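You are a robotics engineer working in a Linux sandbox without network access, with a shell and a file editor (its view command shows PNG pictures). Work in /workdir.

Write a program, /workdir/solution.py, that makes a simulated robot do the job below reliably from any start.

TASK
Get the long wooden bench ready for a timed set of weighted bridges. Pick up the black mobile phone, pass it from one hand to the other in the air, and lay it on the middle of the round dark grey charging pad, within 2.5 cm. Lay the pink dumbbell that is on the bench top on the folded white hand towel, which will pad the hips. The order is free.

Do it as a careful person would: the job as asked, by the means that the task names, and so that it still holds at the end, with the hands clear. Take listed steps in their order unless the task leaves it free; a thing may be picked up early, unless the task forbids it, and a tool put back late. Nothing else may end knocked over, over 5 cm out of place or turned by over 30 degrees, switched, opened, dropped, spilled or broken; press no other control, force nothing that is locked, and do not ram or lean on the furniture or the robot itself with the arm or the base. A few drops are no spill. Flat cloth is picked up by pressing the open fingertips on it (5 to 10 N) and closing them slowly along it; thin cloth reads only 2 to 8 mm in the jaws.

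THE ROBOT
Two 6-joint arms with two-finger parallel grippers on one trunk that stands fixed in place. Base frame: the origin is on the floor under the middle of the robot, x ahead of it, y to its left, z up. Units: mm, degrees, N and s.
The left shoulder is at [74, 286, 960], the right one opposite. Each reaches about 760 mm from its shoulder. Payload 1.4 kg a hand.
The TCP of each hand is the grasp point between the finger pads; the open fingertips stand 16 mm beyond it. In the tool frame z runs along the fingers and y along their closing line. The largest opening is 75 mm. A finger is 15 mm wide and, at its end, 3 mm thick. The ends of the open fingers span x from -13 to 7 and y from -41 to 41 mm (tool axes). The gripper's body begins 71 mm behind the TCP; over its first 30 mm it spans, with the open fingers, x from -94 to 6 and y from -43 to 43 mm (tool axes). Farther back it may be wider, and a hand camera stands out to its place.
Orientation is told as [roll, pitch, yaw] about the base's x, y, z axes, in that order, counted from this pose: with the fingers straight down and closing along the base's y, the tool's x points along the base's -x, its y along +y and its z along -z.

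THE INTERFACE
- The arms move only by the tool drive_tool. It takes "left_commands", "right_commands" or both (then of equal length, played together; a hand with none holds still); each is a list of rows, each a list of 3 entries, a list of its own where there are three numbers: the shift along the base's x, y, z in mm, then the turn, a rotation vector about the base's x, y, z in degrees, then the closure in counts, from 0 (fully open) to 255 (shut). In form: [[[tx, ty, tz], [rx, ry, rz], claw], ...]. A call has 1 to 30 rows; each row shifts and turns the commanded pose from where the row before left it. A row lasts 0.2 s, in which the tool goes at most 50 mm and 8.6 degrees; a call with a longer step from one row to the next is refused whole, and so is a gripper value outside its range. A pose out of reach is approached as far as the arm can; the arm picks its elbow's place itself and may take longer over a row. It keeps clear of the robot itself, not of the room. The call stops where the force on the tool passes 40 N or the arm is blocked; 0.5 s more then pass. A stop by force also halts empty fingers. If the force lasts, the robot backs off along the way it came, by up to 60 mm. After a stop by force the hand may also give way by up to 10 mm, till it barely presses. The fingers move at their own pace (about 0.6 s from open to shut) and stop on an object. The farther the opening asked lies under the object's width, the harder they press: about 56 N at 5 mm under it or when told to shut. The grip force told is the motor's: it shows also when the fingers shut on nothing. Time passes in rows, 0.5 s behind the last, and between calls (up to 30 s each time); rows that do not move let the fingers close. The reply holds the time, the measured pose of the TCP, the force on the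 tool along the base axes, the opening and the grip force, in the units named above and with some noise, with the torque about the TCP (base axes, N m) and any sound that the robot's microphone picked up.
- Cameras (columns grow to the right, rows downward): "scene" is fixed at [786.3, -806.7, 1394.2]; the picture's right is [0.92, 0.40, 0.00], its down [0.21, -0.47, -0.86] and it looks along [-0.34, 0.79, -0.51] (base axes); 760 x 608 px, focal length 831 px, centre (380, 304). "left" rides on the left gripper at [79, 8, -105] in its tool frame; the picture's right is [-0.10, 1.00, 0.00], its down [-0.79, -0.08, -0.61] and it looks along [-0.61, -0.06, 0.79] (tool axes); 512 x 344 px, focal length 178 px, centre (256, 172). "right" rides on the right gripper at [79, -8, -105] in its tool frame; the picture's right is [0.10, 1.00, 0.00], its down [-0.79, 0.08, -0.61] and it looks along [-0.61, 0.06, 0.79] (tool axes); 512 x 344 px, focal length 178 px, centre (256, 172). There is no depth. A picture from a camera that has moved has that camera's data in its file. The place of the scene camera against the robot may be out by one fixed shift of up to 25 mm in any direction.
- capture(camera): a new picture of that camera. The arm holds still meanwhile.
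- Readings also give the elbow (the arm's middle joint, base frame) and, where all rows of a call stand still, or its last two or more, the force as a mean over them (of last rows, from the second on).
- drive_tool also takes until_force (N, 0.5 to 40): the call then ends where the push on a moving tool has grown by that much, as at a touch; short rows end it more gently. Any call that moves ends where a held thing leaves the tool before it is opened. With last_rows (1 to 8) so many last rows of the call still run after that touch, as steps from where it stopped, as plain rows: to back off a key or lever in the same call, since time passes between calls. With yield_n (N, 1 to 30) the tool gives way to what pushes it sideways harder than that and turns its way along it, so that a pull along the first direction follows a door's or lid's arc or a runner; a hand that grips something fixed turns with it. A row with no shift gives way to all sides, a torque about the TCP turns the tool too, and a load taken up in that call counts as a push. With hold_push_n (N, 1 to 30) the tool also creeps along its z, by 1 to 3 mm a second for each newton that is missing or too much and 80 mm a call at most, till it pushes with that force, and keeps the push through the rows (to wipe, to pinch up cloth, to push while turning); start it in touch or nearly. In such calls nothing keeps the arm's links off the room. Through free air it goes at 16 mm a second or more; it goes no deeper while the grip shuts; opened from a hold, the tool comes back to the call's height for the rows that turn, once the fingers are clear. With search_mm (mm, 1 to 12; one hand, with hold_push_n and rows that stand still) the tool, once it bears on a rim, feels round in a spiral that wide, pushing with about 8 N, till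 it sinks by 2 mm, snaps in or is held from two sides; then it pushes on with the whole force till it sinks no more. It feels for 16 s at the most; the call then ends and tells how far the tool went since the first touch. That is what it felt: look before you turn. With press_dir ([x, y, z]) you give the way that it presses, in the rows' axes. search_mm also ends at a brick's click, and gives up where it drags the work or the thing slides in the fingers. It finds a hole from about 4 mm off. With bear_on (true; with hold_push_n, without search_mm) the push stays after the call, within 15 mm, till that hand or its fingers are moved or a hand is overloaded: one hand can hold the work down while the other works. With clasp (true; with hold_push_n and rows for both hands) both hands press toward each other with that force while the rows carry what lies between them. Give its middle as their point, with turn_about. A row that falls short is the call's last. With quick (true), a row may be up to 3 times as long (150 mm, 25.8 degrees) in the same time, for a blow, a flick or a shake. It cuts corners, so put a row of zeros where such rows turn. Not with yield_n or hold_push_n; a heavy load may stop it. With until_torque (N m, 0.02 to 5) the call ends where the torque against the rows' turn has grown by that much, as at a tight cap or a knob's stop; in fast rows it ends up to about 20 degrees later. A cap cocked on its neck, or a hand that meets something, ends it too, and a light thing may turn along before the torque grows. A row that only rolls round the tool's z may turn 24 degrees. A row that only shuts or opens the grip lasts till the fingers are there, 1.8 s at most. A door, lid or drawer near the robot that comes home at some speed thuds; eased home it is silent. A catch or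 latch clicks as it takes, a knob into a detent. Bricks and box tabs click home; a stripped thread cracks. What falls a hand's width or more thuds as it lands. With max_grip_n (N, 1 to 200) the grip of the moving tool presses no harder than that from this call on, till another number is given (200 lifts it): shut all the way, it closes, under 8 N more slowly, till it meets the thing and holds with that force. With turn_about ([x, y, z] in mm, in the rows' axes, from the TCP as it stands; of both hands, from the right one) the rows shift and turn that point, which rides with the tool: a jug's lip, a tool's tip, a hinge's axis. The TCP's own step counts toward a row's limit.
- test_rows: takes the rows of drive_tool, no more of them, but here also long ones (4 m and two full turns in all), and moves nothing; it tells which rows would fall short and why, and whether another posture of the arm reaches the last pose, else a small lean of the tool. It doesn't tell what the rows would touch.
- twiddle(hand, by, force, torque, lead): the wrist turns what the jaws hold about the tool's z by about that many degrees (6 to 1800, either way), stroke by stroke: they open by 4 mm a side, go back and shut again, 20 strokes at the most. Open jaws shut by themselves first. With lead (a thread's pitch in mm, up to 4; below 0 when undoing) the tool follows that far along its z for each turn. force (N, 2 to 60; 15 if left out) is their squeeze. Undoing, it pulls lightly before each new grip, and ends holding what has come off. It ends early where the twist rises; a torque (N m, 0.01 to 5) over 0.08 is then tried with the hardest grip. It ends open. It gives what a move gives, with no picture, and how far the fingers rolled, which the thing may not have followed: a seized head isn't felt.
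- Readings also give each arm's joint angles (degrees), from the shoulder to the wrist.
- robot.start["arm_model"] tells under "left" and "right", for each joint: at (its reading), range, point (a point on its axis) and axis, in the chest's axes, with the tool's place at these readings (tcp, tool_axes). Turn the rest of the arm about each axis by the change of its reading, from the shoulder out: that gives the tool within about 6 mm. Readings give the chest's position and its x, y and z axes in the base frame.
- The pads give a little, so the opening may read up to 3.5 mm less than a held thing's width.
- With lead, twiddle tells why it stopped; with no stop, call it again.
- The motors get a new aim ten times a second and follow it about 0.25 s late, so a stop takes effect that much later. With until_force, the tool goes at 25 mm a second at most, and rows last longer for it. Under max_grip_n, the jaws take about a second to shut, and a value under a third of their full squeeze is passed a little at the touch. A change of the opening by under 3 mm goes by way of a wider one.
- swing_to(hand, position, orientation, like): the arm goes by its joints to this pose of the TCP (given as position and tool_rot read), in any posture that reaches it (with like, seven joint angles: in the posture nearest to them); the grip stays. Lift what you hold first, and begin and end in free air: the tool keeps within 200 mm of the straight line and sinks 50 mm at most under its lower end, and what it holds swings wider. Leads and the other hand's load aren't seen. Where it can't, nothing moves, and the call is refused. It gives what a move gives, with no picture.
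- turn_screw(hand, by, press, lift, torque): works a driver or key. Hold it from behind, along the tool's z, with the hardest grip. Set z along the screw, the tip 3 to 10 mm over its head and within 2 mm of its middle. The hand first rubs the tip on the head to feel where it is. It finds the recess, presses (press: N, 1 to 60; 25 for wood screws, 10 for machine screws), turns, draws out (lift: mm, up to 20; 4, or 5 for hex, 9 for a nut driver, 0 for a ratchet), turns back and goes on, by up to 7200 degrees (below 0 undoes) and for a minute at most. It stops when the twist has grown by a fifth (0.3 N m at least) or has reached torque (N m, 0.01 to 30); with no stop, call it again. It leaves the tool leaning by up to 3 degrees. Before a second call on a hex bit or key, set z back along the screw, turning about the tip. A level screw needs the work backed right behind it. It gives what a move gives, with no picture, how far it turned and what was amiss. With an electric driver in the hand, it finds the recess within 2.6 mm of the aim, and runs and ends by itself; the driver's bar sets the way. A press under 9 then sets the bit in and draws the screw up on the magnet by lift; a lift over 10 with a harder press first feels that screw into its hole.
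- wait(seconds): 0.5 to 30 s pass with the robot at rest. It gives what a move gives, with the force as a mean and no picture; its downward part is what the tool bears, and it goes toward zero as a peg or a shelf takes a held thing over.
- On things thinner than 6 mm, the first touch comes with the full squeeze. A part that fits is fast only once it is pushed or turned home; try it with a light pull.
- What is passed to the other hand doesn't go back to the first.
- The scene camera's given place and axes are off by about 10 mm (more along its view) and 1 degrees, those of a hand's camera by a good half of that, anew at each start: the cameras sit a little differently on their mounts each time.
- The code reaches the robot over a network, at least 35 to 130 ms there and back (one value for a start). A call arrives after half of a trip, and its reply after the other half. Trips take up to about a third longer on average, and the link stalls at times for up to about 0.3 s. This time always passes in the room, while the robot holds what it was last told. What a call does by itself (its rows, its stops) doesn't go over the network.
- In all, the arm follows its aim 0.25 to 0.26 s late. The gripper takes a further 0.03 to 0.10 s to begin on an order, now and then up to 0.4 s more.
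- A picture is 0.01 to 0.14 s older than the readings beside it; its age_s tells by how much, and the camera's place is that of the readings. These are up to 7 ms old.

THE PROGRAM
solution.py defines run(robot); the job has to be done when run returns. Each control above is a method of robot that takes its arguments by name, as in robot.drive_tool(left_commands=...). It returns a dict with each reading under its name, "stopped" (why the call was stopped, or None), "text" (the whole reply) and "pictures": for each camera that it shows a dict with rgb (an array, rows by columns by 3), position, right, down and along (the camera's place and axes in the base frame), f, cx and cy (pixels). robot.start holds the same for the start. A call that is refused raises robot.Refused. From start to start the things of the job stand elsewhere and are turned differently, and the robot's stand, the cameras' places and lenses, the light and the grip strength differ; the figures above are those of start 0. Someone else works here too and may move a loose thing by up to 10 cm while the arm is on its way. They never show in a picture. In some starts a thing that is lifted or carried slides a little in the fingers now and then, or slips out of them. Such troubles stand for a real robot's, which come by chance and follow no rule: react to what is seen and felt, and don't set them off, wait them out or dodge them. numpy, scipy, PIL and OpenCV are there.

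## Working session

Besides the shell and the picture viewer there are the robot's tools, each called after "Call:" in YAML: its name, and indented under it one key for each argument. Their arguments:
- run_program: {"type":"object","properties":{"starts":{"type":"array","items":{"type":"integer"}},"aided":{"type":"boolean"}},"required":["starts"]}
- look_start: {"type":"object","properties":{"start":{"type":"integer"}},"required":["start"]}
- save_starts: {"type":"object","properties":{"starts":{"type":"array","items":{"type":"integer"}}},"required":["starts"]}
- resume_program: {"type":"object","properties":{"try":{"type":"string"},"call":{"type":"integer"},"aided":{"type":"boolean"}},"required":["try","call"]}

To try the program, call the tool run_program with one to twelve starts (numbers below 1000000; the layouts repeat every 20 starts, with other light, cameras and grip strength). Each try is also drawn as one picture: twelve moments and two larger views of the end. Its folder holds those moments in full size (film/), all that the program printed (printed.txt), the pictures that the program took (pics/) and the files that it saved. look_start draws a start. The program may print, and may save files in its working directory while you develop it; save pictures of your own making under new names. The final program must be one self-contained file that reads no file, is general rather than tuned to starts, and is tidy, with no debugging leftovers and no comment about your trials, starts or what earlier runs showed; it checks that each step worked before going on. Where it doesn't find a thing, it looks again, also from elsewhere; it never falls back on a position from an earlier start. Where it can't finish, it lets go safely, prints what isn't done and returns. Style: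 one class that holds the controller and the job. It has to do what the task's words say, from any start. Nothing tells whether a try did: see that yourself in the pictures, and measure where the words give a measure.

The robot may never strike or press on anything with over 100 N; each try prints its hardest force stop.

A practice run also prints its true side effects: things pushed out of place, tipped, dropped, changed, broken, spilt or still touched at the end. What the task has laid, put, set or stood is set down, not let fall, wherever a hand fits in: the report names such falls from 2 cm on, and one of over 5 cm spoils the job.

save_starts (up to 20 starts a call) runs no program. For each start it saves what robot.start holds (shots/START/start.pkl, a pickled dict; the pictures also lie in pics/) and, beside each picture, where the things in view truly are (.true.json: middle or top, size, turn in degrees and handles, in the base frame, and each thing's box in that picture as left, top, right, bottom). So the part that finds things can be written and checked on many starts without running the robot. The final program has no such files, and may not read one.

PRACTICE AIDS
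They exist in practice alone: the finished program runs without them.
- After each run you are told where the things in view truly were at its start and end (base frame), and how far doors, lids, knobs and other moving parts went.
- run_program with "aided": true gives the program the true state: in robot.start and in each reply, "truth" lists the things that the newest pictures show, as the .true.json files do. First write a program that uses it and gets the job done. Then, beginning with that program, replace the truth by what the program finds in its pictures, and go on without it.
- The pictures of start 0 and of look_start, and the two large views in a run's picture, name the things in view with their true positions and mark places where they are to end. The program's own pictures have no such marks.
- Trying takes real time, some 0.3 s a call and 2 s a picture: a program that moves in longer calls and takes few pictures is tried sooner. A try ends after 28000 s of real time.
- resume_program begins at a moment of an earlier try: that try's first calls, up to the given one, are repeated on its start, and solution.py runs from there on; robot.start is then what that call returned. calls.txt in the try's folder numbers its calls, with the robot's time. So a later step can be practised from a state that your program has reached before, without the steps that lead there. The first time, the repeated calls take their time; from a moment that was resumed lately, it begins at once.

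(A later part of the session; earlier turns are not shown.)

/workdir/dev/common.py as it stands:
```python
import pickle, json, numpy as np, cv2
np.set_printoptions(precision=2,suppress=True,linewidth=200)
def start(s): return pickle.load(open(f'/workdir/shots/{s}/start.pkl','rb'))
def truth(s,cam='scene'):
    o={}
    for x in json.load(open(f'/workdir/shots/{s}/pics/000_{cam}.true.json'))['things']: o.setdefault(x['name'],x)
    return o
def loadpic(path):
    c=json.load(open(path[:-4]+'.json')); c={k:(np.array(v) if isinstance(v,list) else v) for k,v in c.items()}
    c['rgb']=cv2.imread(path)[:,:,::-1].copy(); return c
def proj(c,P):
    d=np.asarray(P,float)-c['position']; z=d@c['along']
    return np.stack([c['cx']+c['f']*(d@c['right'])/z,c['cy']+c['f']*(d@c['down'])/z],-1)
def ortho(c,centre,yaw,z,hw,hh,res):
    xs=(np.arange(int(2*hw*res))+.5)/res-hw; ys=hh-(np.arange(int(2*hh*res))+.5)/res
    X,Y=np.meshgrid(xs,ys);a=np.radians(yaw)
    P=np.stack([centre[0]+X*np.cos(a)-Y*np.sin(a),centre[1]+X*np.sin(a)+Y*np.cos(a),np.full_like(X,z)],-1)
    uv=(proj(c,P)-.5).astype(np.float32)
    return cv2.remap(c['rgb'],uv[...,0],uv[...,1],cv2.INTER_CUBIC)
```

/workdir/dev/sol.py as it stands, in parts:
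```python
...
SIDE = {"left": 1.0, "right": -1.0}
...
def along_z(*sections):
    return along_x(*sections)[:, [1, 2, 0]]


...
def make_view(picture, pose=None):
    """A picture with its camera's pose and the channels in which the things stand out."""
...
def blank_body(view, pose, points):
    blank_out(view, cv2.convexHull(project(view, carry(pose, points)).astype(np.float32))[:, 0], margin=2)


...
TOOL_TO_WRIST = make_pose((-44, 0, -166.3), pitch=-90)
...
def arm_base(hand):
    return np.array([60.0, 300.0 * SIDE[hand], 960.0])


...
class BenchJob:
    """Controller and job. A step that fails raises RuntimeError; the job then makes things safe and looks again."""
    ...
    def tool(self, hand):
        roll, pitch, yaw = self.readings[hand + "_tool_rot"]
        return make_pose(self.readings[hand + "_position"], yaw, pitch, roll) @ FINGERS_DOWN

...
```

```bash
cd /workdir/dev; sed -n 1,420p p4.py
```

```text
# ---------------------------------------------------------------- the job

OPEN, SHUT = 0, 255
OTHER = {"left": "right", "right": "left"}
GRIP_WIDTHS = {"phone": (61, 70), "dumbbell": (24, 42)}
WEIGHTS = {"phone": 3.0, "dumbbell": 10.5}  # N, with some allowance for the joints' friction
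JOINT_STIFFNESS = 80e3  # N mm / rad
CARRY_Z = {"phone": BENCH_Z + 80, "dumbbell": BENCH_Z + 105}
# Where the hand stops to look on its way to a grasp (from the grasp, in the thing's axes), and within what it must be.
STAND_OFFS = {"phone": [((-40, 0, 78), (20, 20, 20)), ((-12, 0, 40), (8, 4, 6)), ((0, 0, 17), (5, 1.8, 4)),
                        ((0, 0, 0), (7, 2.8, 3))],
              "dumbbell": [((-60, 0, 125), (20, 20, 20)), ((-25, 0, 75), (10, 10, 10)), ((0, 0, 52), (7, 7, 7))]}
# How far a fit may stray from a level thing at its known height (x, y, z in mm; turns in degrees).
SCENE_SPREAD = np.array([1e3, 1e3, 12, 1, 1, 1e3])
HAND_SPREAD = np.array([1e3, 1e3, 15, 5, 5, 1e3])
HELD_SPREAD = np.array([1e3, 1e3, 15, 10, 10, 1e3])
STEEPEST_LEAN = 49.0  # beyond this the camera comes too near the bench
PAD_TOLERANCE = 19.0
TOWEL_TOLERANCE = 50.0
SHIFT_COST = 7.5  # of first laying the phone down at a handier place


def phone_grasp(along, lean, depth=0.0):
    """Across the phone's width, `along` its length from its middle, with the fingertips `depth` under its back."""
    grasp = tool_pose((along, 0, 0), 0, lean)
    grasp[2, 3] = -carry(grasp, HAND_POINTS[:4])[:, 2].min() - 5 - depth
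    return grasp


def giving_grasps():
    """Grasps that leave one end of the phone to the other hand, each with a cost."""
    return [(cost, phone_grasp(along, lean)) for cost, along, lean in
            [(0.0, -50, 32), (0.3, -50, 38), (0.8, -52, 44), (1.0, -50, 27), (2.0, 48, -25)]]


def laying_grasps(depth):
    """Grasps by the phone's near end that lean far enough to reach a distant pad, each with a cost."""
    return [(cost, phone_grasp(-54, lean, depth)) for cost, lean in [(0.0, 39), (0.3, 42), (1.3, 45), (3.0, 48)]]


def shifting_grasps():
    return [(abs(lean - 15) * 0.02, phone_grasp(along, lean))
            for along, lean in [(0, -15), (0, 0), (-10, 15), (-30, 25), (-50, 35), (-52, 45)]]


def dumbbell_grasps():
    """Grasps round the handle's middle: leaning along it, and rolled about it as far as the fingertips allow."""
    grasps = []
    for lean, roll in itertools.product((-5, 8, 20, 30, 40), (0, -10, 10, -20, 20)):
        grasp = make_pose(roll=roll) @ tool_pose((0, 0, 0), 0, lean)
        grasp[:3, 3] = -grasp[:3, 2] * max(0.0, -24 - carry(grasp, HAND_POINTS[:4])[:, 2].min())
        grasps.append((0.06 * abs(lean - 20) + 0.1 * abs(roll) + (lean < 0), grasp))
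    return grasps


class BenchJob:
    """Controller and job. A step that fails raises RuntimeError; the job then makes things safe and looks again."""

    def __init__(self, robot):
        self.robot = robot
        self.readings = robot.start
        self.aims = {hand: self.tool(hand) for hand in SIDE}
        self.claws = {hand: OPEN for hand in SIDE}
        self.finger_pictures = {hand: [] for hand in SIDE}
        self.mounts = {hand: nominal_mount(hand) for hand in SIDE}
        self.scene_shift = np.zeros(3)
        self.things = {}
        self.first_places = {}
        self.held = {}
        self.set_down_gently = set()
        self.first_hand = self.receiver = None
        self.warps = {}
        self.attempt = None
        self.failed_attempts = []
        for hand in SIDE:
            self.calibrate(hand, robot.start["pictures"][hand])
            log("given", hand, (np.linalg.inv(self.tool(hand)) @ make_view(robot.start["pictures"][hand])["pose"]).round(4).tolist())  # DEV

    # ------------------------------------------------------------ moving

    def tool(self, hand):
        roll, pitch, yaw = self.readings[hand + "_tool_rot"]
        return make_pose(self.readings[hand + "_position"], yaw, pitch, roll) @ FINGERS_DOWN

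    def play(self, hand, steps):
        """Drives the hand by these steps; False if its arm falls short on the way."""
        for first in range(0, len(steps), 30):
            rows = [[step[:3].tolist(), step[3:].tolist(), self.claws[hand]] for step in steps[first:first + 30]]
            self.readings = self.robot.drive_tool(**{hand + "_commands": rows})
            log_move(self.readings, hand, np.sum(steps[first:first + 30], axis=0))  # DEV
            if self.readings["stopped"] or "out of reach" in self.readings["text"]:
                self.aims[hand] = self.tool(hand)
                if self.readings["stopped"]:
                    raise RuntimeError(self.readings["stopped"])
                return False
        for step in steps:
            self.aims[hand] = nudged(self.aims[hand], step)
        return True

    def follow(self, hand, poses, speed):
        """Through the poses at up to `speed` mm a row, starting and ending gently."""
        poses = [self.tool(hand)] + poses
        legs = [step_between(a, b) for a, b in zip(poses, poses[1:])]
        lengths = [max(np.linalg.norm(leg[:3]) / speed, np.linalg.norm(leg[3:]) / min(speed / 4, 7), 1e-6)
                   for leg in legs]
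        ends = np.cumsum(lengths)
        count = int(np.ceil(ends[-1]))
        shares = np.ones(count) if count < 3 else np.r_[0.4, np.ones(count - 1), 0.6, 0.25]
        stops = [poses[0]]
        for at in np.cumsum(shares) * ends[-1] / shares.sum():
            leg = min(np.searchsorted(ends, at), len(legs) - 1)
            stops.append(nudged(poses[leg], legs[leg] * (1 - (ends[leg] - at) / lengths[leg])))
        return self.play(hand, [step_between(a, b) for a, b in zip(stops, stops[1:])])

    def settle(self, hand, goal, within=(2.0, 2.0, 2.0), tries=4, speed=16):
        """Straight to the goal, making up for what the soft joints leave; `within` is in mm along, across and up."""
        axes = make_pose(yaw=yaw_of(goal))[:3, :3]
        for _ in range(tries):
            error = step_between(self.tool(hand), goal)
            if np.all(np.abs(error[:3] @ axes) < within) and np.linalg.norm(error[3:]) < 1.0:
                return
            if not self.follow(hand, [goal], speed):
                return
            if self.tool(hand)[2, 3] - self.aims[hand][2, 3] > 60:
                raise RuntimeError(f"something is in the {hand} hand's way")

    def rise(self, hand, height, speed=16):
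        for _ in range(3):
            lack = height - self.tool(hand)[2, 3]
            if lack < 12 or not self.follow(hand, [nudged(self.tool(hand), lack * UP)], speed):
                return

    def travel(self, hand, goal):
        """Up to the goal's height if it is lower, then round to the goal."""
        self.rise(hand, min(goal[2, 3], BENCH_Z + 110))
        load = carry(self.held[hand][1], box_of(self.held[hand][0])) if hand in self.held else ()
        bodies = bodies_of(self.obstacles(*(name for name, _ in self.held.values())))
        for _ in range(3):
            if self.follow(hand, arc(hand, self.tool(hand), goal, bodies, load), 22 if hand in self.held else 40):
                return
            error = step_between(self.tool(hand), goal)
            if np.linalg.norm(error[:3]) < 25 and np.linalg.norm(error[3:]) < 8:
                return
        raise RuntimeError(f"the {hand} arm does not reach")

    def park(self, hand, heading=48.0, radius=270.0):
        goal = make_pose(arm_base(hand), heading * SIDE[hand]) @ tool_pose((radius, 0, 25), 0, 10)
        if np.linalg.norm(step_between(self.tool(hand), goal)[:3]) > 25:
            self.travel(hand, goal)

    def set_claw(self, hand, claw):
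        self.claws[hand] = claw
        self.play(hand, [np.zeros(6)] * 2)

    def grips(self, hand, name):
        low, high = GRIP_WIDTHS[name]
        return low < self.readings[hand + "_width"] < high and self.readings[hand + "_grasp_force"] > 8

    def let_go(self, hand):
        self.set_claw(hand, OPEN)
        self.held.pop(hand, None)
        if self.readings[hand + "_width"] < 72:
            raise RuntimeError(f"the {hand} hand does not open")

    def take_load(self, hand, weight):
        """Tenses the soft arm by as much as the weight will bend it, so that the load then rises straight up."""
        sag = np.zeros(6)
        for joint in (arm_base(hand), self.readings[hand + "_elbow"]):
            lever = self.tool(hand)[:3, 3] - joint
            turn = np.cross(lever, -weight * UP) / JOINT_STIFFNESS
            sag += np.r_[np.cross(turn, lever), np.degrees(turn)]
        self.play(hand, [-sag / 4] * 4)

    def touch_down(self, hand, lowest, step):
        """Lowers the load until the hand no longer follows or is down at `lowest`, eases off and lets go."""
        heights = [self.tool(hand)[2, 3]]
        while heights[-1] > lowest and not (len(heights) > 3 and heights[-3] - heights[-1] < 0.6 * step):
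            self.play(hand, [np.r_[-step * UP, 0, 0, 0]])
            heights.append(self.tool(hand)[2, 3])
        tension = step_between(self.aims[hand], self.tool(hand))
        tension[2] = min(tension[2], 0)
        most = np.repeat([25, 4], 3)
        self.play(hand, [np.clip(tension, -most, most) / 5] * 5)
        self.set_down_gently.add(self.held[hand][0])
        self.let_go(hand)

    # ------------------------------------------------------------ looking

    def calibrate(self, hand, picture):
        pictures = self.finger_pictures[hand]
        if len(pictures) < 3 and self.readings[hand + "_width"] > 74:
            pictures.append(picture)
            mount, fit = calibrate_mount(hand, pictures)
            log("mount", hand, round(fit, 2), step_between(nominal_mount(hand), mount))  # DEV
            if fit > 0.55:
                self.mounts[hand] = mount

    def hand_view(self, hand):
        """A new picture of the hand's camera, with the hand's own parts blanked out."""
        picture = self.robot.capture(camera=hand)["pictures"][hand]
        PICS[0] += 1  # DEV
        self.calibrate(hand, picture)
        tool = self.tool(hand)
        view = make_view(picture, tool @ self.mounts[hand])
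        for line in finger_outlines(hand, self.readings[hand + "_width"]):
            blank_out(view, project(view, carry(tool, line)), margin=1)
        blank_body(view, tool, box((-94, 7), (-62, 62), (-58, -80)))
        return view

    def see(self, hand, name, expected, spread=HAND_SPREAD, radius=170):
        """The thing's pose as the hand's camera shows it, pointing the way that is expected."""
        view = self.hand_view(hand)
        if name == "phone":
            pose = find_phone(view, expected, spread)
        else:
            pose = find_solid(view, name, expected, radius, spread)
        log_seen(self, hand, name, pose)  # DEV
        if pose is None:
            raise RuntimeError(f"the {hand} hand does not see the {name}")
        return facing(pose, expected)

    def rest_height(self, name, position):
        """The height of the thing's middle when it lies at this place."""
        for support, thickness in SUPPORTS.items():
            if name in CARRY_Z and support in self.things:
                foot = np.array([[*position[:2], REST_Z[support]]])
                if clearance(foot, [(self.things[support], HALF_SIZES[support])]) < 0:
                    return REST_Z[name] + thickness
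        return REST_Z[name]

    def note(self, name, pose):
        yaw = 0.0 if name == "pad" else yaw_of(pose)
        self.things[name] = make_pose([*pose[:2, 3], self.rest_height(name, pose[:3, 3])], yaw)
        self.first_places.setdefault(name, self.things[name][:3, 3])

    def align(self, name, seen, most):
        """Notes a thing where a hand's camera shows it. A small difference is the map's error, so all goes along."""
        shift = (seen[:3, 3] - self.things[name][:3, 3]) * [1, 1, 0]
        if np.linalg.norm(shift) < most and np.linalg.norm(self.scene_shift + shift) < 110:
            self.scene_shift += shift
            self.things = {other: nudged(pose, shift) for other, pose in self.things.items()}
            self.first_places = {other: place + shift for other, place in self.first_places.items()}
        self.note(name, seen)

    def find_all(self, view, names, spread, around, radius):
        """Notes those of the named things that the view shows, and returns their names."""
        found = {}
        for name in sorted(names, key=list(REST_Z).index):
            expected, within = make_pose([*around, REST_Z[name] + 5 * (name in CARRY_Z)]), radius
            if name in SUPPORTS and name in self.things:
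                expected, within = self.things[name], 160
            if name == "phone":
                pose = find_phone(view, expected, spread)
                if pose is None:  # it may lie aslant on the edge of something
                    pose = find_phone(view, expected, HELD_SPREAD)
            elif name == "towel":
                pose = find_towel(view, expected[:3, 3], within)
            elif name == "timer":
                pose = find_timer(view)
            else:
                pose = find_solid(view, name, expected, within, spread)
            if pose is not None:
                found[name] = pose
                for part in {"phone": PHONE, "dumbbell": DUMBBELL}.get(name, []):
                    blank_body(view, pose, part)
        for name, pose in reversed(found.items()):
            sight, height = pose[:3, 3] - view["pose"][:3, 3], REST_Z[name] + 5
            for _ in range(2):
                pose = make_pose(at_height(view, sight, height), yaw_of(pose))
                height = self.rest_height(name, pose[:3, 3])
            self.note(name, pose)
        log(f"found #{PICS[0]}", *[f"{name} {np.r_[self.things[name][:3, 3], yaw_of(self.things[name])].round()}" for name in found])  # DEV
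        return set(found)

    def scene_survey(self, picture=None, names=tuple(REST_Z)):
        PICS[0] += picture is None  # DEV
        view = make_view(picture or self.robot.capture(camera="scene")["pictures"]["scene"])
        view["pose"][:3, 3] += self.scene_shift
        return self.find_all(view, names, SCENE_SPREAD, (450, 80), 600)

    def survey(self, needed):
        """Finds the needed things anew, in one picture if it can: from the scene camera, then from the hands."""
        missing = set(needed)
        for heading, radius in ((48, 270), (75, 260), (15, 250)):
            for hand in SIDE:
                self.park(hand, heading, radius)
            found = self.scene_survey()
            if needed <= found:
                return
            missing -= found
        for hand, heading in itertools.product(SIDE, (-35, 0, -65, 25)):
            self.park(OTHER[hand])
            self.park(hand, heading, 330)
            found = self.find_all(self.hand_view(hand), needed, HAND_SPREAD, self.tool(hand)[:2, 3], 450)
            if needed <= found:
                return
            missing -= found
        if missing:
            raise RuntimeError("the " + " and the ".join(sorted(missing)) + " can't be found")

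    # ------------------------------------------------------------ planning

    def obstacles(self, *without):
        return {name: pose for name, pose in self.things.items() if name not in without}

    def approach_cost(self, hand, name, thing, grasp, warp=np.eye(4)):
        offsets = [(0, 0, 0), (0, 0, 60)] + [offset for offset, _ in STAND_OFFS[name][:2]]
        return pose_cost(hand, [thing @ nudged(grasp, offset) for offset in offsets], self.obstacles(name), warp=warp)

    def failure_cost(self, hand, pose):
        """For the pick-ups that have gone wrong at this place, and more for those with this very pose of this hand."""
        steps = [(owner, step_between(pose, other)) for owner, other in self.failed_attempts]
        return sum(2 + 2 * (owner == hand and np.linalg.norm(step[3:]) < 4.5)
                   for owner, step in steps if np.linalg.norm(step[:3]) < 25)

    def pick_options(self, hand, name, grasps, thing=None):
        """(cost, hand, the thing's pose facing as the hand does, grasp) for each feasible way to pick it up."""
        warp = self.warps.get(hand, np.eye(4)) if thing is None else np.eye(4)
        thing = self.things[name] if thing is None else thing
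        change = 2 * (self.attempt is not None and self.attempt[0] != hand)
        options = [(cost + change + self.approach_cost(hand, name, pose, grasp, warp)
                    + self.failure_cost(hand, pose @ grasp), hand, pose, grasp)
                   for pose in (thing, thing @ HALF_TURN) for cost, grasp in grasps]
        return sorted((option for option in options if np.isfinite(option[0])), key=lambda option: option[0])

    def free_spots(self, name):
        """Places on the bench between the things, where this one can lie clear of the others."""
        corners = np.array([place[:2] for place in self.first_places.values()], np.float32)
        hull = cv2.convexHull(corners)
        places = places_around(np.r_[corners.mean(0), 0], 420, 35, [REST_Z[name]])
        room = HALF_SIZES[name][0] + 12
        return [place for place in places if cv2.pointPolygonTest(hull, tuple(place[:2]), True) > -10
                and clearance(place[None], bodies_of(self.obstacles(name))) > room]

    def plan_dumbbell_drop(self, hand, grasp):
        """(cost, pose) for the dumbbell: as near the towel's middle as the hand gets, else on the way there."""
        towel = self.things["towel"]
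        body = np.vstack(DUMBBELL[1:])
        others = self.obstacles("dumbbell", "towel")
        load = carry(np.linalg.inv(grasp), box_of("dumbbell"))

        def options(places, extra):
            for place, yaw in itertools.product(places, range(-180, 180, 15)):
                goal = make_pose(place, yaw)
                overhang = (np.abs(carry(np.linalg.inv(towel) @ goal, body)[:, :2]) - TOWEL[0][-1, :2]).max()
                if extra or overhang < -15:
                    cost = pose_cost(hand, [goal @ grasp, nudged(goal, 55 * UP) @ grasp], others, load)
                    cost += extra + 0.05 * distance(goal, towel) + 0.02 * max(overhang + 70, 0)
                    yield cost + 0.003 * abs(wrap(yaw - bearing(hand, place))), goal

        height = [REST_Z["dumbbell"] + 20]
        return (cheapest(options(places_around(towel[:3, 3], 30, 30, height), 0))
                or cheapest(options(places_around(towel[:3, 3], 160, 40, height), 0))
                or cheapest(options(self.free_spots("dumbbell"), 20)))

    def plan_dumbbell(self):
        """(cost, hand, pose, grasp) of the best way to pick the dumbbell up for the towel, or None."""
        towel, options = self.things["towel"], []
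        for hand in SIDE:
            for cost, _, pose, grasp in self.pick_options(hand, "dumbbell", dumbbell_grasps())[:5]:
                drop = self.plan_dumbbell_drop(hand, grasp)
                if drop and distance(drop[1], towel) < max(distance(pose, towel) - 20, TOWEL_TOLERANCE - 15):
                    options.append((cost + drop[0], hand, pose, grasp))
        return cheapest(options)

    def plan_laying(self, hand, grasp, seen=None):
        """(cost, the phone's pose in the pad's frame); tipped up or a little short where the arm needs that."""
        pad = self.things["pad"]
        warp = np.eye(4) if seen is None else seen @ np.linalg.inv(pad)
        others = self.obstacles("phone", "pad")
        load = carry(np.linalg.inv(grasp), box_of("phone"))
        spare_lean = STEEPEST_LEAN - np.degrees(np.arccos(-grasp[2, 2]))
        tips = [tip for tip in (0, 3, 6, 9) if tip <= spare_lean] or [spare_lean]
        options = []
        for turn, tip, short in itertools.product(range(-60, 61, 6), tips, (3, 8, 13, 17)):
            goal = make_pose(yaw=bearing(hand, pad[:3, 3]) + turn) @ make_pose(
                (-short, 0, 10 + 54 * np.sin(np.radians(abs(tip)))), pitch=-tip)
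            cost = pose_cost(hand, [pad @ goal @ grasp, pad @ nudged(goal, 30 * UP) @ grasp], others, load, warp)
            options.append((cost + 0.01 * abs(turn) + 0.15 * abs(tip) + 0.4 * (short - 3), goal))
        return cheapest(options)

    def laying_options(self, hand, depth):
        """The laying grasps with which this hand gets the phone onto the pad, each with its whole cost."""
        plans = [(cost, grasp, self.plan_laying(hand, grasp)) for cost, grasp in laying_grasps(depth)]
        return [(cost + plan[0], grasp) for cost, grasp, plan in plans if plan]

    def plan_meeting(self, giver, giving, taking):
        """(cost, pose, turn): the phone's pose for the pass as the giver holds it, and its turn for the taker."""
        turn = HALF_TURN if giving[0, 3] < 0 else np.eye(4)
        others = self.obstacles("phone")
        middle = (self.first_places["phone"] + self.things["pad"][:3, 3]) / 2
        options = []
        for place in self.free_spots("phone") + [self.things["phone"][:3, 3]]:
            for yaw in range(-180, 180, 12):
                pose = make_pose([*place[:2], CARRY_Z["phone"]], yaw)
                cost = pose_cost(giver, [pose @ giving], others)
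                if np.isfinite(cost):
                    cost += self.approach_cost(OTHER[giver], "phone", pose @ turn, taking)
                    cost += self.failure_cost(OTHER[giver], pose @ turn @ taking)
                    toward_taker = -(pose @ turn)[1, 0] * SIDE[OTHER[giver]]
                    options.append((cost + 0.004 * np.linalg.norm((place - middle)[:2])
                                    + 10 * max(0.9 - toward_taker, 0), pose, turn))
        return cheapest(options)

    def shift_options(self, rivals, movers, hand, grasps, least):
        """[(cost, hand, pose, grasp, goal)] to lay the phone where `hand` can then pick it up by one of the grasps."""
        if any(rival[0] < least for rival in rivals):
            return []
        goals = []
        for place in self.free_spots("phone"):
            for turn in (-40, -20, 0, 20, 40):
                goal = make_pose(place, bearing(hand, place) + turn)
                goals += [(option[0], goal) for option in self.pick_options(hand, "phone", grasps, goal)[:1]]
        goals = sorted(goals, key=lambda goal: goal[0])[:40]
        others = self.obstacles("phone")
        for mover in movers:
            plan = cheapest((pose_cost(mover, [way @ grasp, nudged(way, 70 * UP) @ grasp], others)
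                             + least + cost + then + 0.004 * distance(way, pose) + SHIFT_COST * (mover != hand),
```

```bash
cd /workdir/dev; sed -n 421,900p p4.py
```

```text
                             mover, pose, grasp, way)
                            for cost, _, pose, grasp in self.pick_options(mover, "phone", shifting_grasps())[:4]
                            for then, goal in goals for way in (goal, goal @ HALF_TURN))
            if plan:
                return [plan]
        return []

    # ------------------------------------------------------------ picking up and setting down

    def home_in(self, hand, name, thing, grasp, spread=HAND_SPREAD):
        """Steers the open hand from stand-off to stand-off by its camera; returns the thing's pose as last seen."""
        stages, stage, misses = STAND_OFFS[name][1:], 0, 0
        while stage < len(stages):
            stand_off, within = np.array(stages[stage], float)
            aim = nudged(grasp, stand_off)
            if not stand_off.any():
                self.settle(hand, thing @ nudged(aim, 11 * UP), (4, 1.4, 4), tries=3)
            self.settle(hand, thing @ aim, 0.5 * within, tries=3)
            seen = self.see(hand, name, thing, spread)
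            if name == "dumbbell":
                seen = make_pose(seen[:3, 3], yaw_of(seen))
            jump, thing = np.linalg.norm(seen[:3, 3] - thing[:3, 3]), seen
            if jump > 22:
                raise RuntimeError(f"the {name} has moved")
            error = np.abs(step_between(np.linalg.inv(thing) @ self.tool(hand), aim))
            if np.all(np.r_[error[:3] / within, error[3:] / 2.5] < 1 + 0.08 * misses):
                stage += 1
                continue
            misses += 1
            if misses > 7:
                raise RuntimeError(f"the {hand} hand does not get into line with the {name}")
            if not stand_off.any():  # the fingertips may be in touch, so they are lined up higher
                stage -= 1
        return thing

    def close_on(self, hand, name, thing):
        self.set_claw(hand, SHUT)
        if not self.grips(hand, name):
            self.set_claw(hand, OPEN)
            raise RuntimeError(f"the {hand} hand missed the {name}")
        self.held[hand] = name, np.linalg.inv(self.tool(hand)) @ thing
        self.set_down_gently.discard(name)
        self.aims[hand] = self.tool(hand)

    def check_hold(self, hand, view=None):
        """Makes sure that the hand still has its load; returns the hand's pose in the load's frame."""
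        name, in_hand = self.held[hand]
        if not self.grips(hand, name):
            raise RuntimeError(f"the {name} has slipped out of the {hand} hand")
        if name == "phone":
            expected = self.tool(hand) @ in_hand
            seen = find_phone(view or self.hand_view(hand), expected, HELD_SPREAD)
            log_seen(self, hand, "phone", seen)  # DEV
            if seen is not None and np.linalg.norm((seen - expected)[:3, 3]) < 60:
                self.held[hand] = name, np.linalg.inv(self.tool(hand)) @ facing(seen, expected)
        return np.linalg.inv(self.held[hand][1])

    def pick_up(self, name, planner):
        """Plans, looks at the thing from above, plans anew with that, and lifts it. Returns the plan."""
        self.warps = {}
        plan = planner()
        for look in range(5):
            if plan is None:
                raise RuntimeError(f"no hand can get at the {name}")
            log("plan", name, round(plan[0], 1), plan[1], describe(plan[3]))  # DEV
            _, hand, pose, grasp = plan[:4]
            self.attempt = hand, pose @ grasp
            self.park(OTHER[hand])
            self.travel(hand, pose @ nudged(grasp, STAND_OFFS[name][0][0]))
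            seen = self.see(hand, name, pose)
            if look == 0:
                self.scene_survey(names={name})
            self.align(name, seen, 25 if look else 90)
            if hand in self.warps and distance(seen, pose) < 10:
                break
            self.warps[hand] = seen @ np.linalg.inv(self.things[name])
            plan = planner()
        else:
            raise RuntimeError(f"the {name} does not lie still")
        if name == "dumbbell":
            seen = make_pose(seen[:3, 3], yaw_of(seen))
        seen = self.home_in(hand, name, seen, grasp)
        if name == "dumbbell":
            self.settle(hand, seen @ grasp, (3, 3, 2.5), tries=3, speed=12)
        self.close_on(hand, name, seen)
        self.attempt = None
        self.align(name, seen, 25)
        self.take_load(hand, WEIGHTS[name])
        self.rise(hand, CARRY_Z[name] + grasp[2, 3], speed=10)
        self.check_hold(hand)
        return plan

    def set_down(self, hand, goal):
        """Carries the load over the goal, lowers it until it rests, lets go and lifts the hand clear."""
        name = self.held[hand][0]
        self.travel(hand, make_pose([*goal[:2, 3], CARRY_Z[name]], yaw_of(goal)) @ np.linalg.inv(self.held[hand][1]))
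        grasp = self.check_hold(hand)
        self.settle(hand, nudged(goal, 22 * UP) @ grasp, (5, 5, 5), tries=2, speed=10)
        self.touch_down(hand, (goal @ grasp)[2, 3] - 35, 5.0)
        self.rise(hand, BENCH_Z + 130, speed=12)

    # ------------------------------------------------------------ the dumbbell

    def dumbbell_step(self):
        """True if the dumbbell has been laid on the towel; otherwise moves it there, or nearer."""
        self.survey({"dumbbell", "towel"})
        ends = carry(np.linalg.inv(self.things["towel"]) @ self.things["dumbbell"], np.vstack(DUMBBELL[1:]))
        on_towel = np.all(np.abs(ends[:, :2]) < TOWEL[0][-1, :2])
        central = distance(self.things["dumbbell"], self.things["towel"]) < TOWEL_TOLERANCE
        if on_towel and ((central and "dumbbell" in self.set_down_gently) or self.plan_dumbbell() is None):
            return True
        _, hand, _, grasp = self.pick_up("dumbbell", self.plan_dumbbell)
        drop = self.plan_dumbbell_drop(hand, grasp)
        if drop is None:
            raise RuntimeError(f"the {hand} hand can't get the dumbbell onto the towel")
        self.set_down(hand, drop[1])
        return False

    # ------------------------------------------------------------ the phone

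    def plan_phone(self):
        """(cost, hand, pose, grasp, next): next is "lay", "pass", or a pose on the bench to shift the phone to."""
        if self.receiver:
            hand, grasps = self.receiver, self.laying_options(self.receiver, 0)
            plans = [(*option, "lay") for option in self.pick_options(hand, "phone", grasps)]
            return cheapest(plans + self.shift_options(plans, [hand], hand, grasps, SHIFT_COST))
        plans, extras = [], {}
        for giver in SIDE:
            laying = cheapest(self.laying_options(OTHER[giver], 0))
            if laying is None:
                continue
            extras[giver] = laying[0] + SHIFT_COST * (self.first_hand == OTHER[giver])
            for cost, _, pose, grasp in self.pick_options(giver, "phone", giving_grasps()):
                meeting = self.plan_meeting(giver, grasp, laying[1])
                if meeting:
                    plans.append((cost + extras[giver] + meeting[0], giver, pose, grasp, "pass"))
                    break
        for giver, extra in extras.items():
            plans += self.shift_options(plans, [giver, OTHER[giver]], giver, giving_grasps(), extra + SHIFT_COST)
        return cheapest(plans)

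    def pass_phone(self, giver):
        taker = OTHER[giver]
        giving = np.linalg.inv(self.held[giver][1])
        choice = cheapest(self.laying_options(taker, 3))
        meeting = choice and self.plan_meeting(giver, giving, choice[1])
        if not meeting:
            raise RuntimeError("the hands can't meet")
        (_, pose, turn), taking = meeting, choice[1]
        log("meeting", round(meeting[0], 1), pose[:3, 3], yaw_of(pose), describe(taking))  # DEV
        self.travel(giver, pose @ giving)
        giving = self.check_hold(giver)
        expected = self.tool(giver) @ self.held[giver][1] @ turn
        gap = carry(turn @ giving, HAND_POINTS)[:, 0].min() - carry(taking, HAND_POINTS)[:, 0].max()
        log("gap", gap)  # DEV
        if gap < 4:
            raise RuntimeError("the phone has slid, and the other hand has no room")
        self.attempt = taker, pose @ turn @ taking
        self.travel(taker, expected @ nudged(taking, STAND_OFFS["phone"][0][0]))
        seen = self.home_in(taker, "phone", self.see(taker, "phone", expected, HELD_SPREAD), taking, HELD_SPREAD)
        self.close_on(taker, "phone", seen)
        self.receiver, self.attempt = taker, None  # from now on the giver must leave the phone alone
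        del self.held[giver]
        self.let_go(giver)
        away = -self.tool(giver)[:3, 2] + UP
        self.follow(giver, [nudged(self.tool(giver), 30 * away)], 10)
        self.check_hold(taker)
        self.park(giver)

    def see_pad(self, hand, expected):
        """The pad's pose (or None) and the hand's pose in the held phone's frame, both from one picture."""
        view = self.hand_view(hand)
        grasp = self.check_hold(hand, view)
        blank_body(view, self.tool(hand) @ np.linalg.inv(grasp), PHONE[0])
        pad = find_solid(view, "pad", expected, 170, HAND_SPREAD)
        log_seen(self, hand, "pad", pad)  # DEV
        return None if pad is None else pad @ make_pose(yaw=-yaw_of(pad)), grasp

    def lay_phone(self, hand):
        pad, grasp = self.things["pad"], np.linalg.inv(self.held[hand][1])
        stand_offs = [(-40, 0, 80), (-15, 0, 58), (-4, 0, 36)]
        stage = 0
        for _ in range(10):
            plan = self.plan_laying(hand, grasp, pad)
            if plan is None:
                raise RuntimeError(f"the {hand} hand can't get the phone onto the pad")
            log("laying", round(plan[0], 1), plan[1][:3, 3], euler(plan[1]), spare_reach(hand, pad @ plan[1] @ grasp))  # DEV
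            if stage == len(stand_offs):
                break
            hover = pad @ plan[1] @ nudged(grasp, stand_offs[stage])
            if stage == 0:
                self.travel(hand, hover)
            self.settle(hand, hover, (5, 5, 5), tries=2, speed=12)
            seen, grasp = self.see_pad(hand, pad)
            if seen is None:
                self.travel(hand, pad @ plan[1] @ nudged(grasp, (-110, 0, 85)))
                if not self.scene_survey(names={"pad"}):
                    raise RuntimeError("the pad is not to be seen")
                pad, stage = self.things["pad"], 0
                continue
            stage = stage + 1 if distance(seen, pad) < (12 if stage else 25) else 0
            pad = seen
            self.align("pad", pad, 70)
        else:
            raise RuntimeError("the pad does not lie still")
        goal = pad @ plan[1]
        self.settle(hand, nudged(goal, 9 * UP) @ grasp, (3, 3, 3), tries=3, speed=10)
        if np.linalg.norm((self.tool(hand) @ np.linalg.inv(grasp) - goal)[:3, 3]) > 25:
            raise RuntimeError(f"the {hand} hand does not get down to the pad")
        self.touch_down(hand, (goal @ grasp)[2, 3] - 8, 3.0)
        self.rise(hand, BENCH_Z + 100, speed=10)

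    def phone_step(self):
        """True if the phone has been passed and laid on the pad; otherwise does the next thing toward that."""
        self.survey({"phone"} if "pad" in self.things else {"phone", "pad"})  # the phone may hide the pad
        on_pad = distance(self.things["phone"], self.things["pad"]) < PAD_TOLERANCE
        if self.receiver and on_pad and ("phone" in self.set_down_gently or self.plan_phone() is None):
            return True
        _, hand, _, _, then = self.pick_up("phone", self.plan_phone)
        self.first_hand = self.first_hand or hand
        if not isinstance(then, str):
            self.set_down(hand, then)
            return False
        if then == "pass":
            self.pass_phone(hand)
            scenario(self)  # DEV
        self.lay_phone(self.receiver)
        return False

    # ------------------------------------------------------------ the whole

    def make_safe(self):
        """Gets the empty hands clear, and sets down on a free spot whatever is still held."""
        for hand in sorted(SIDE, key=lambda hand: hand in self.held and self.grips(hand, self.held[hand][0])):
            if hand in self.held and self.grips(hand, self.held[hand][0]):
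                name, in_hand = self.held[hand]
                now, grasp = self.tool(hand) @ in_hand, np.linalg.inv(in_hand)
                goals = [make_pose(place, yaw_of(now) + turn) for turn in range(-90, 91, 30)
                         for place in self.free_spots(name) + [self.things[name][:3, 3]]]
                plan = cheapest((pose_cost(hand, [goal @ grasp], self.obstacles(name)) + 0.01 * distance(goal, now),
                                 goal) for goal in goals)
                self.set_down(hand, plan[1] if plan else facing(self.things[name], now))
            else:
                self.let_go(hand)
                self.rise(hand, BENCH_Z + 130, speed=10)
            self.park(hand)

    def clear_up(self):
        for _ in range(4):
            try:
                return self.make_safe()
            except (RuntimeError, self.robot.Refused) as trouble:
                print(f"Trouble while clearing up: {trouble}.")

    def repeat(self, step):
        """Takes the step until it finds its work done; False if it never does."""
        for _ in range(8):
            self.attempt = None
            try:
                if step():
                    return True
            except (RuntimeError, self.robot.Refused) as trouble:
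                print(f"Trouble: {trouble}.")
                self.failed_attempts += [self.attempt] if self.attempt else []
                self.clear_up()
        return False

    def run(self):
        self.scene_survey(self.robot.start["pictures"]["scene"])
        steps = {"the dumbbell is not on the towel": self.dumbbell_step,
                 "the phone is not passed and laid on the pad": self.phone_step}
        for _ in range(2):  # the second round makes sure that both still hold
            undone = [lack for lack, step in steps.items() if not self.repeat(step)]
        if undone:
            self.clear_up()
        print("Not done: " + "; ".join(undone) + "." if undone else "Done.")


def run(robot):
    start_log()  # DEV
    pick_scenario(robot)  # DEV
    BenchJob(robot).run()
```

```bash
cd /workdir/dev; export OMP_NUM_THREADS=1; cat ed.py; cat replay.py; cat > t1.py <<'E'
from replay import *
import sol
ims=[]
BALL=np.vstack([along_z((-0.9,0.45,8),(-0.4,0.92,10),(0.4,0.92,10),(0.9,0.45,8))])
for s in (90213,3,7,12):
    st=start(s);j=BenchJob.__new__(BenchJob);j.readings=st
    v=make_view(st['pictures']['scene'])
    for hand in SIDE:
        joints=[arm_base(hand),np.array(st[hand+'_elbow']),(j.tool(hand)@TOOL_TO_WRIST)[:3,3]]
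        for a,b in zip(joints,joints[1:]):
            blank_body(v,np.eye(4),np.vstack([a+65*BALL,b+65*BALL]))
    im=st['pictures']['scene']['rgb'][:,:,::-1].copy()
    cs=cv2.findContours((v['free']<0.5).astype(np.uint8),cv2.RETR_LIST,cv2.CHAIN_APPROX_NONE)[0]
    cv2.drawContours(im,cs,-1,(0,0,255),1)
    ims.append(im)
cv2.imwrite('out/armmask.png',np.vstack([np.hstack(ims[:2]),np.hstack(ims[2:])]))
E
python3 t1.py
```

```text
def sub(f,a,b):
    p=open(f).read(); assert p.count(a)==1,(f,a,p.count(a)); open(f,'w').write(p.replace(a,b))
def between(f,a,b,new):
    p=open(f).read(); i=p.index(a); j=p.index(b,i) if b else len(p); open(f,'w').write(p[:i]+new+p[j:])
import sys,glob,re
from common import *
from sol import *
def cam_pose(p): return make_view(p)['pose']
class Run:
    def __init__(s,folder):
        s.f=folder if folder.startswith('/') else glob.glob(f'/workdir/runs/{folder}*')[0]
        s.mount={};s.given={};s.logged={}
        for l in open(s.f+'/log.txt'):
            m=re.match(r'given (\w+) (.*)',l)
            if m: s.logged[m[1]]=np.array(eval(m[2]))
            m=re.match(r'mount (\w+) [\d.]+ \[(.*)\]',l)
            if m: s.mount[m[1]]=nudged(nominal_mount(m[1]),np.array(m[2].split(),float))
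    def pic(s,n): 
        f=sorted(glob.glob(f'{s.f}/pics/*.png'),key=lambda f:int(f.split('/')[-1].split('_')[0]))[n+2]; return loadpic(f),f.split('_')[-1][:-4]
    def view(s,n,width=75,given=None):
        p,hand=s.pic(n)
        if hand=='scene': return make_view(p),p,None
        if hand not in s.given:
            s.given[hand]=s.logged[hand]
        tool=cam_pose(p)@np.linalg.inv(s.given[hand])
        view=make_view(p,tool@s.mount[hand])
        for line in finger_outlines(hand,width): blank_out(view,project(view,carry(tool,line)),margin=1)
        blank_body(view,tool,box((-94,7),(-62,62),(-58,-80)))
        return view,p,tool
def overlay(view,p,items,sc=3,crop=None,label=''):
    im=cv2.resize(p['rgb'][:,:,::-1],None,fx=sc,fy=sc,interpolation=cv2.INTER_CUBIC)
    allp=[]
    for pose,parts,col in items:
        if pose is None: continue
        pts=silhouette(view,pose,parts,3.0)[0] if isinstance(parts,list) else parts
        px=project(view,carry(pose,pts))*sc; allp.append(px)
        for u,v in px: cv2.circle(im,(int(u),int(v)),1,col,-1)
    if crop:
        c=np.vstack(allp).mean(0) if allp else np.array(im.shape[1::-1])/2
        x0=int(np.clip(c[0]-crop[0]/2,0,im.shape[1]-crop[0]));y0=int(np.clip(c[1]-crop[1]/2,0,im.shape[0]-crop[1]));im=im[y0:y0+crop[1],x0:x0+crop[0]].copy()
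    cv2.putText(im,label,(4,16),0,.55,(0,255,0),1)
    return im
def sheet(ims,cols,out='/workdir/out/t.jpg'):
    while len(ims)%cols: ims.append(np.zeros_like(ims[0]))
    cv2.imwrite(out,np.vstack([np.hstack(ims[k:k+cols]) for k in range(0,len(ims),cols)]),[1,92])
```

View /workdir/dev/out/armmask.png

```text
The path /workdir/dev/out/armmask.png does not exist. Please provide a valid path.
```

```bash
cd /workdir/dev; export OMP_NUM_THREADS=1; sed -i "s#'out/armmask.png'#'/workdir/out/armmask.png'#" t1.py; python3 t1.py; ls /workdir/out/armmask.png
```

```text
/workdir/out/armmask.png
```

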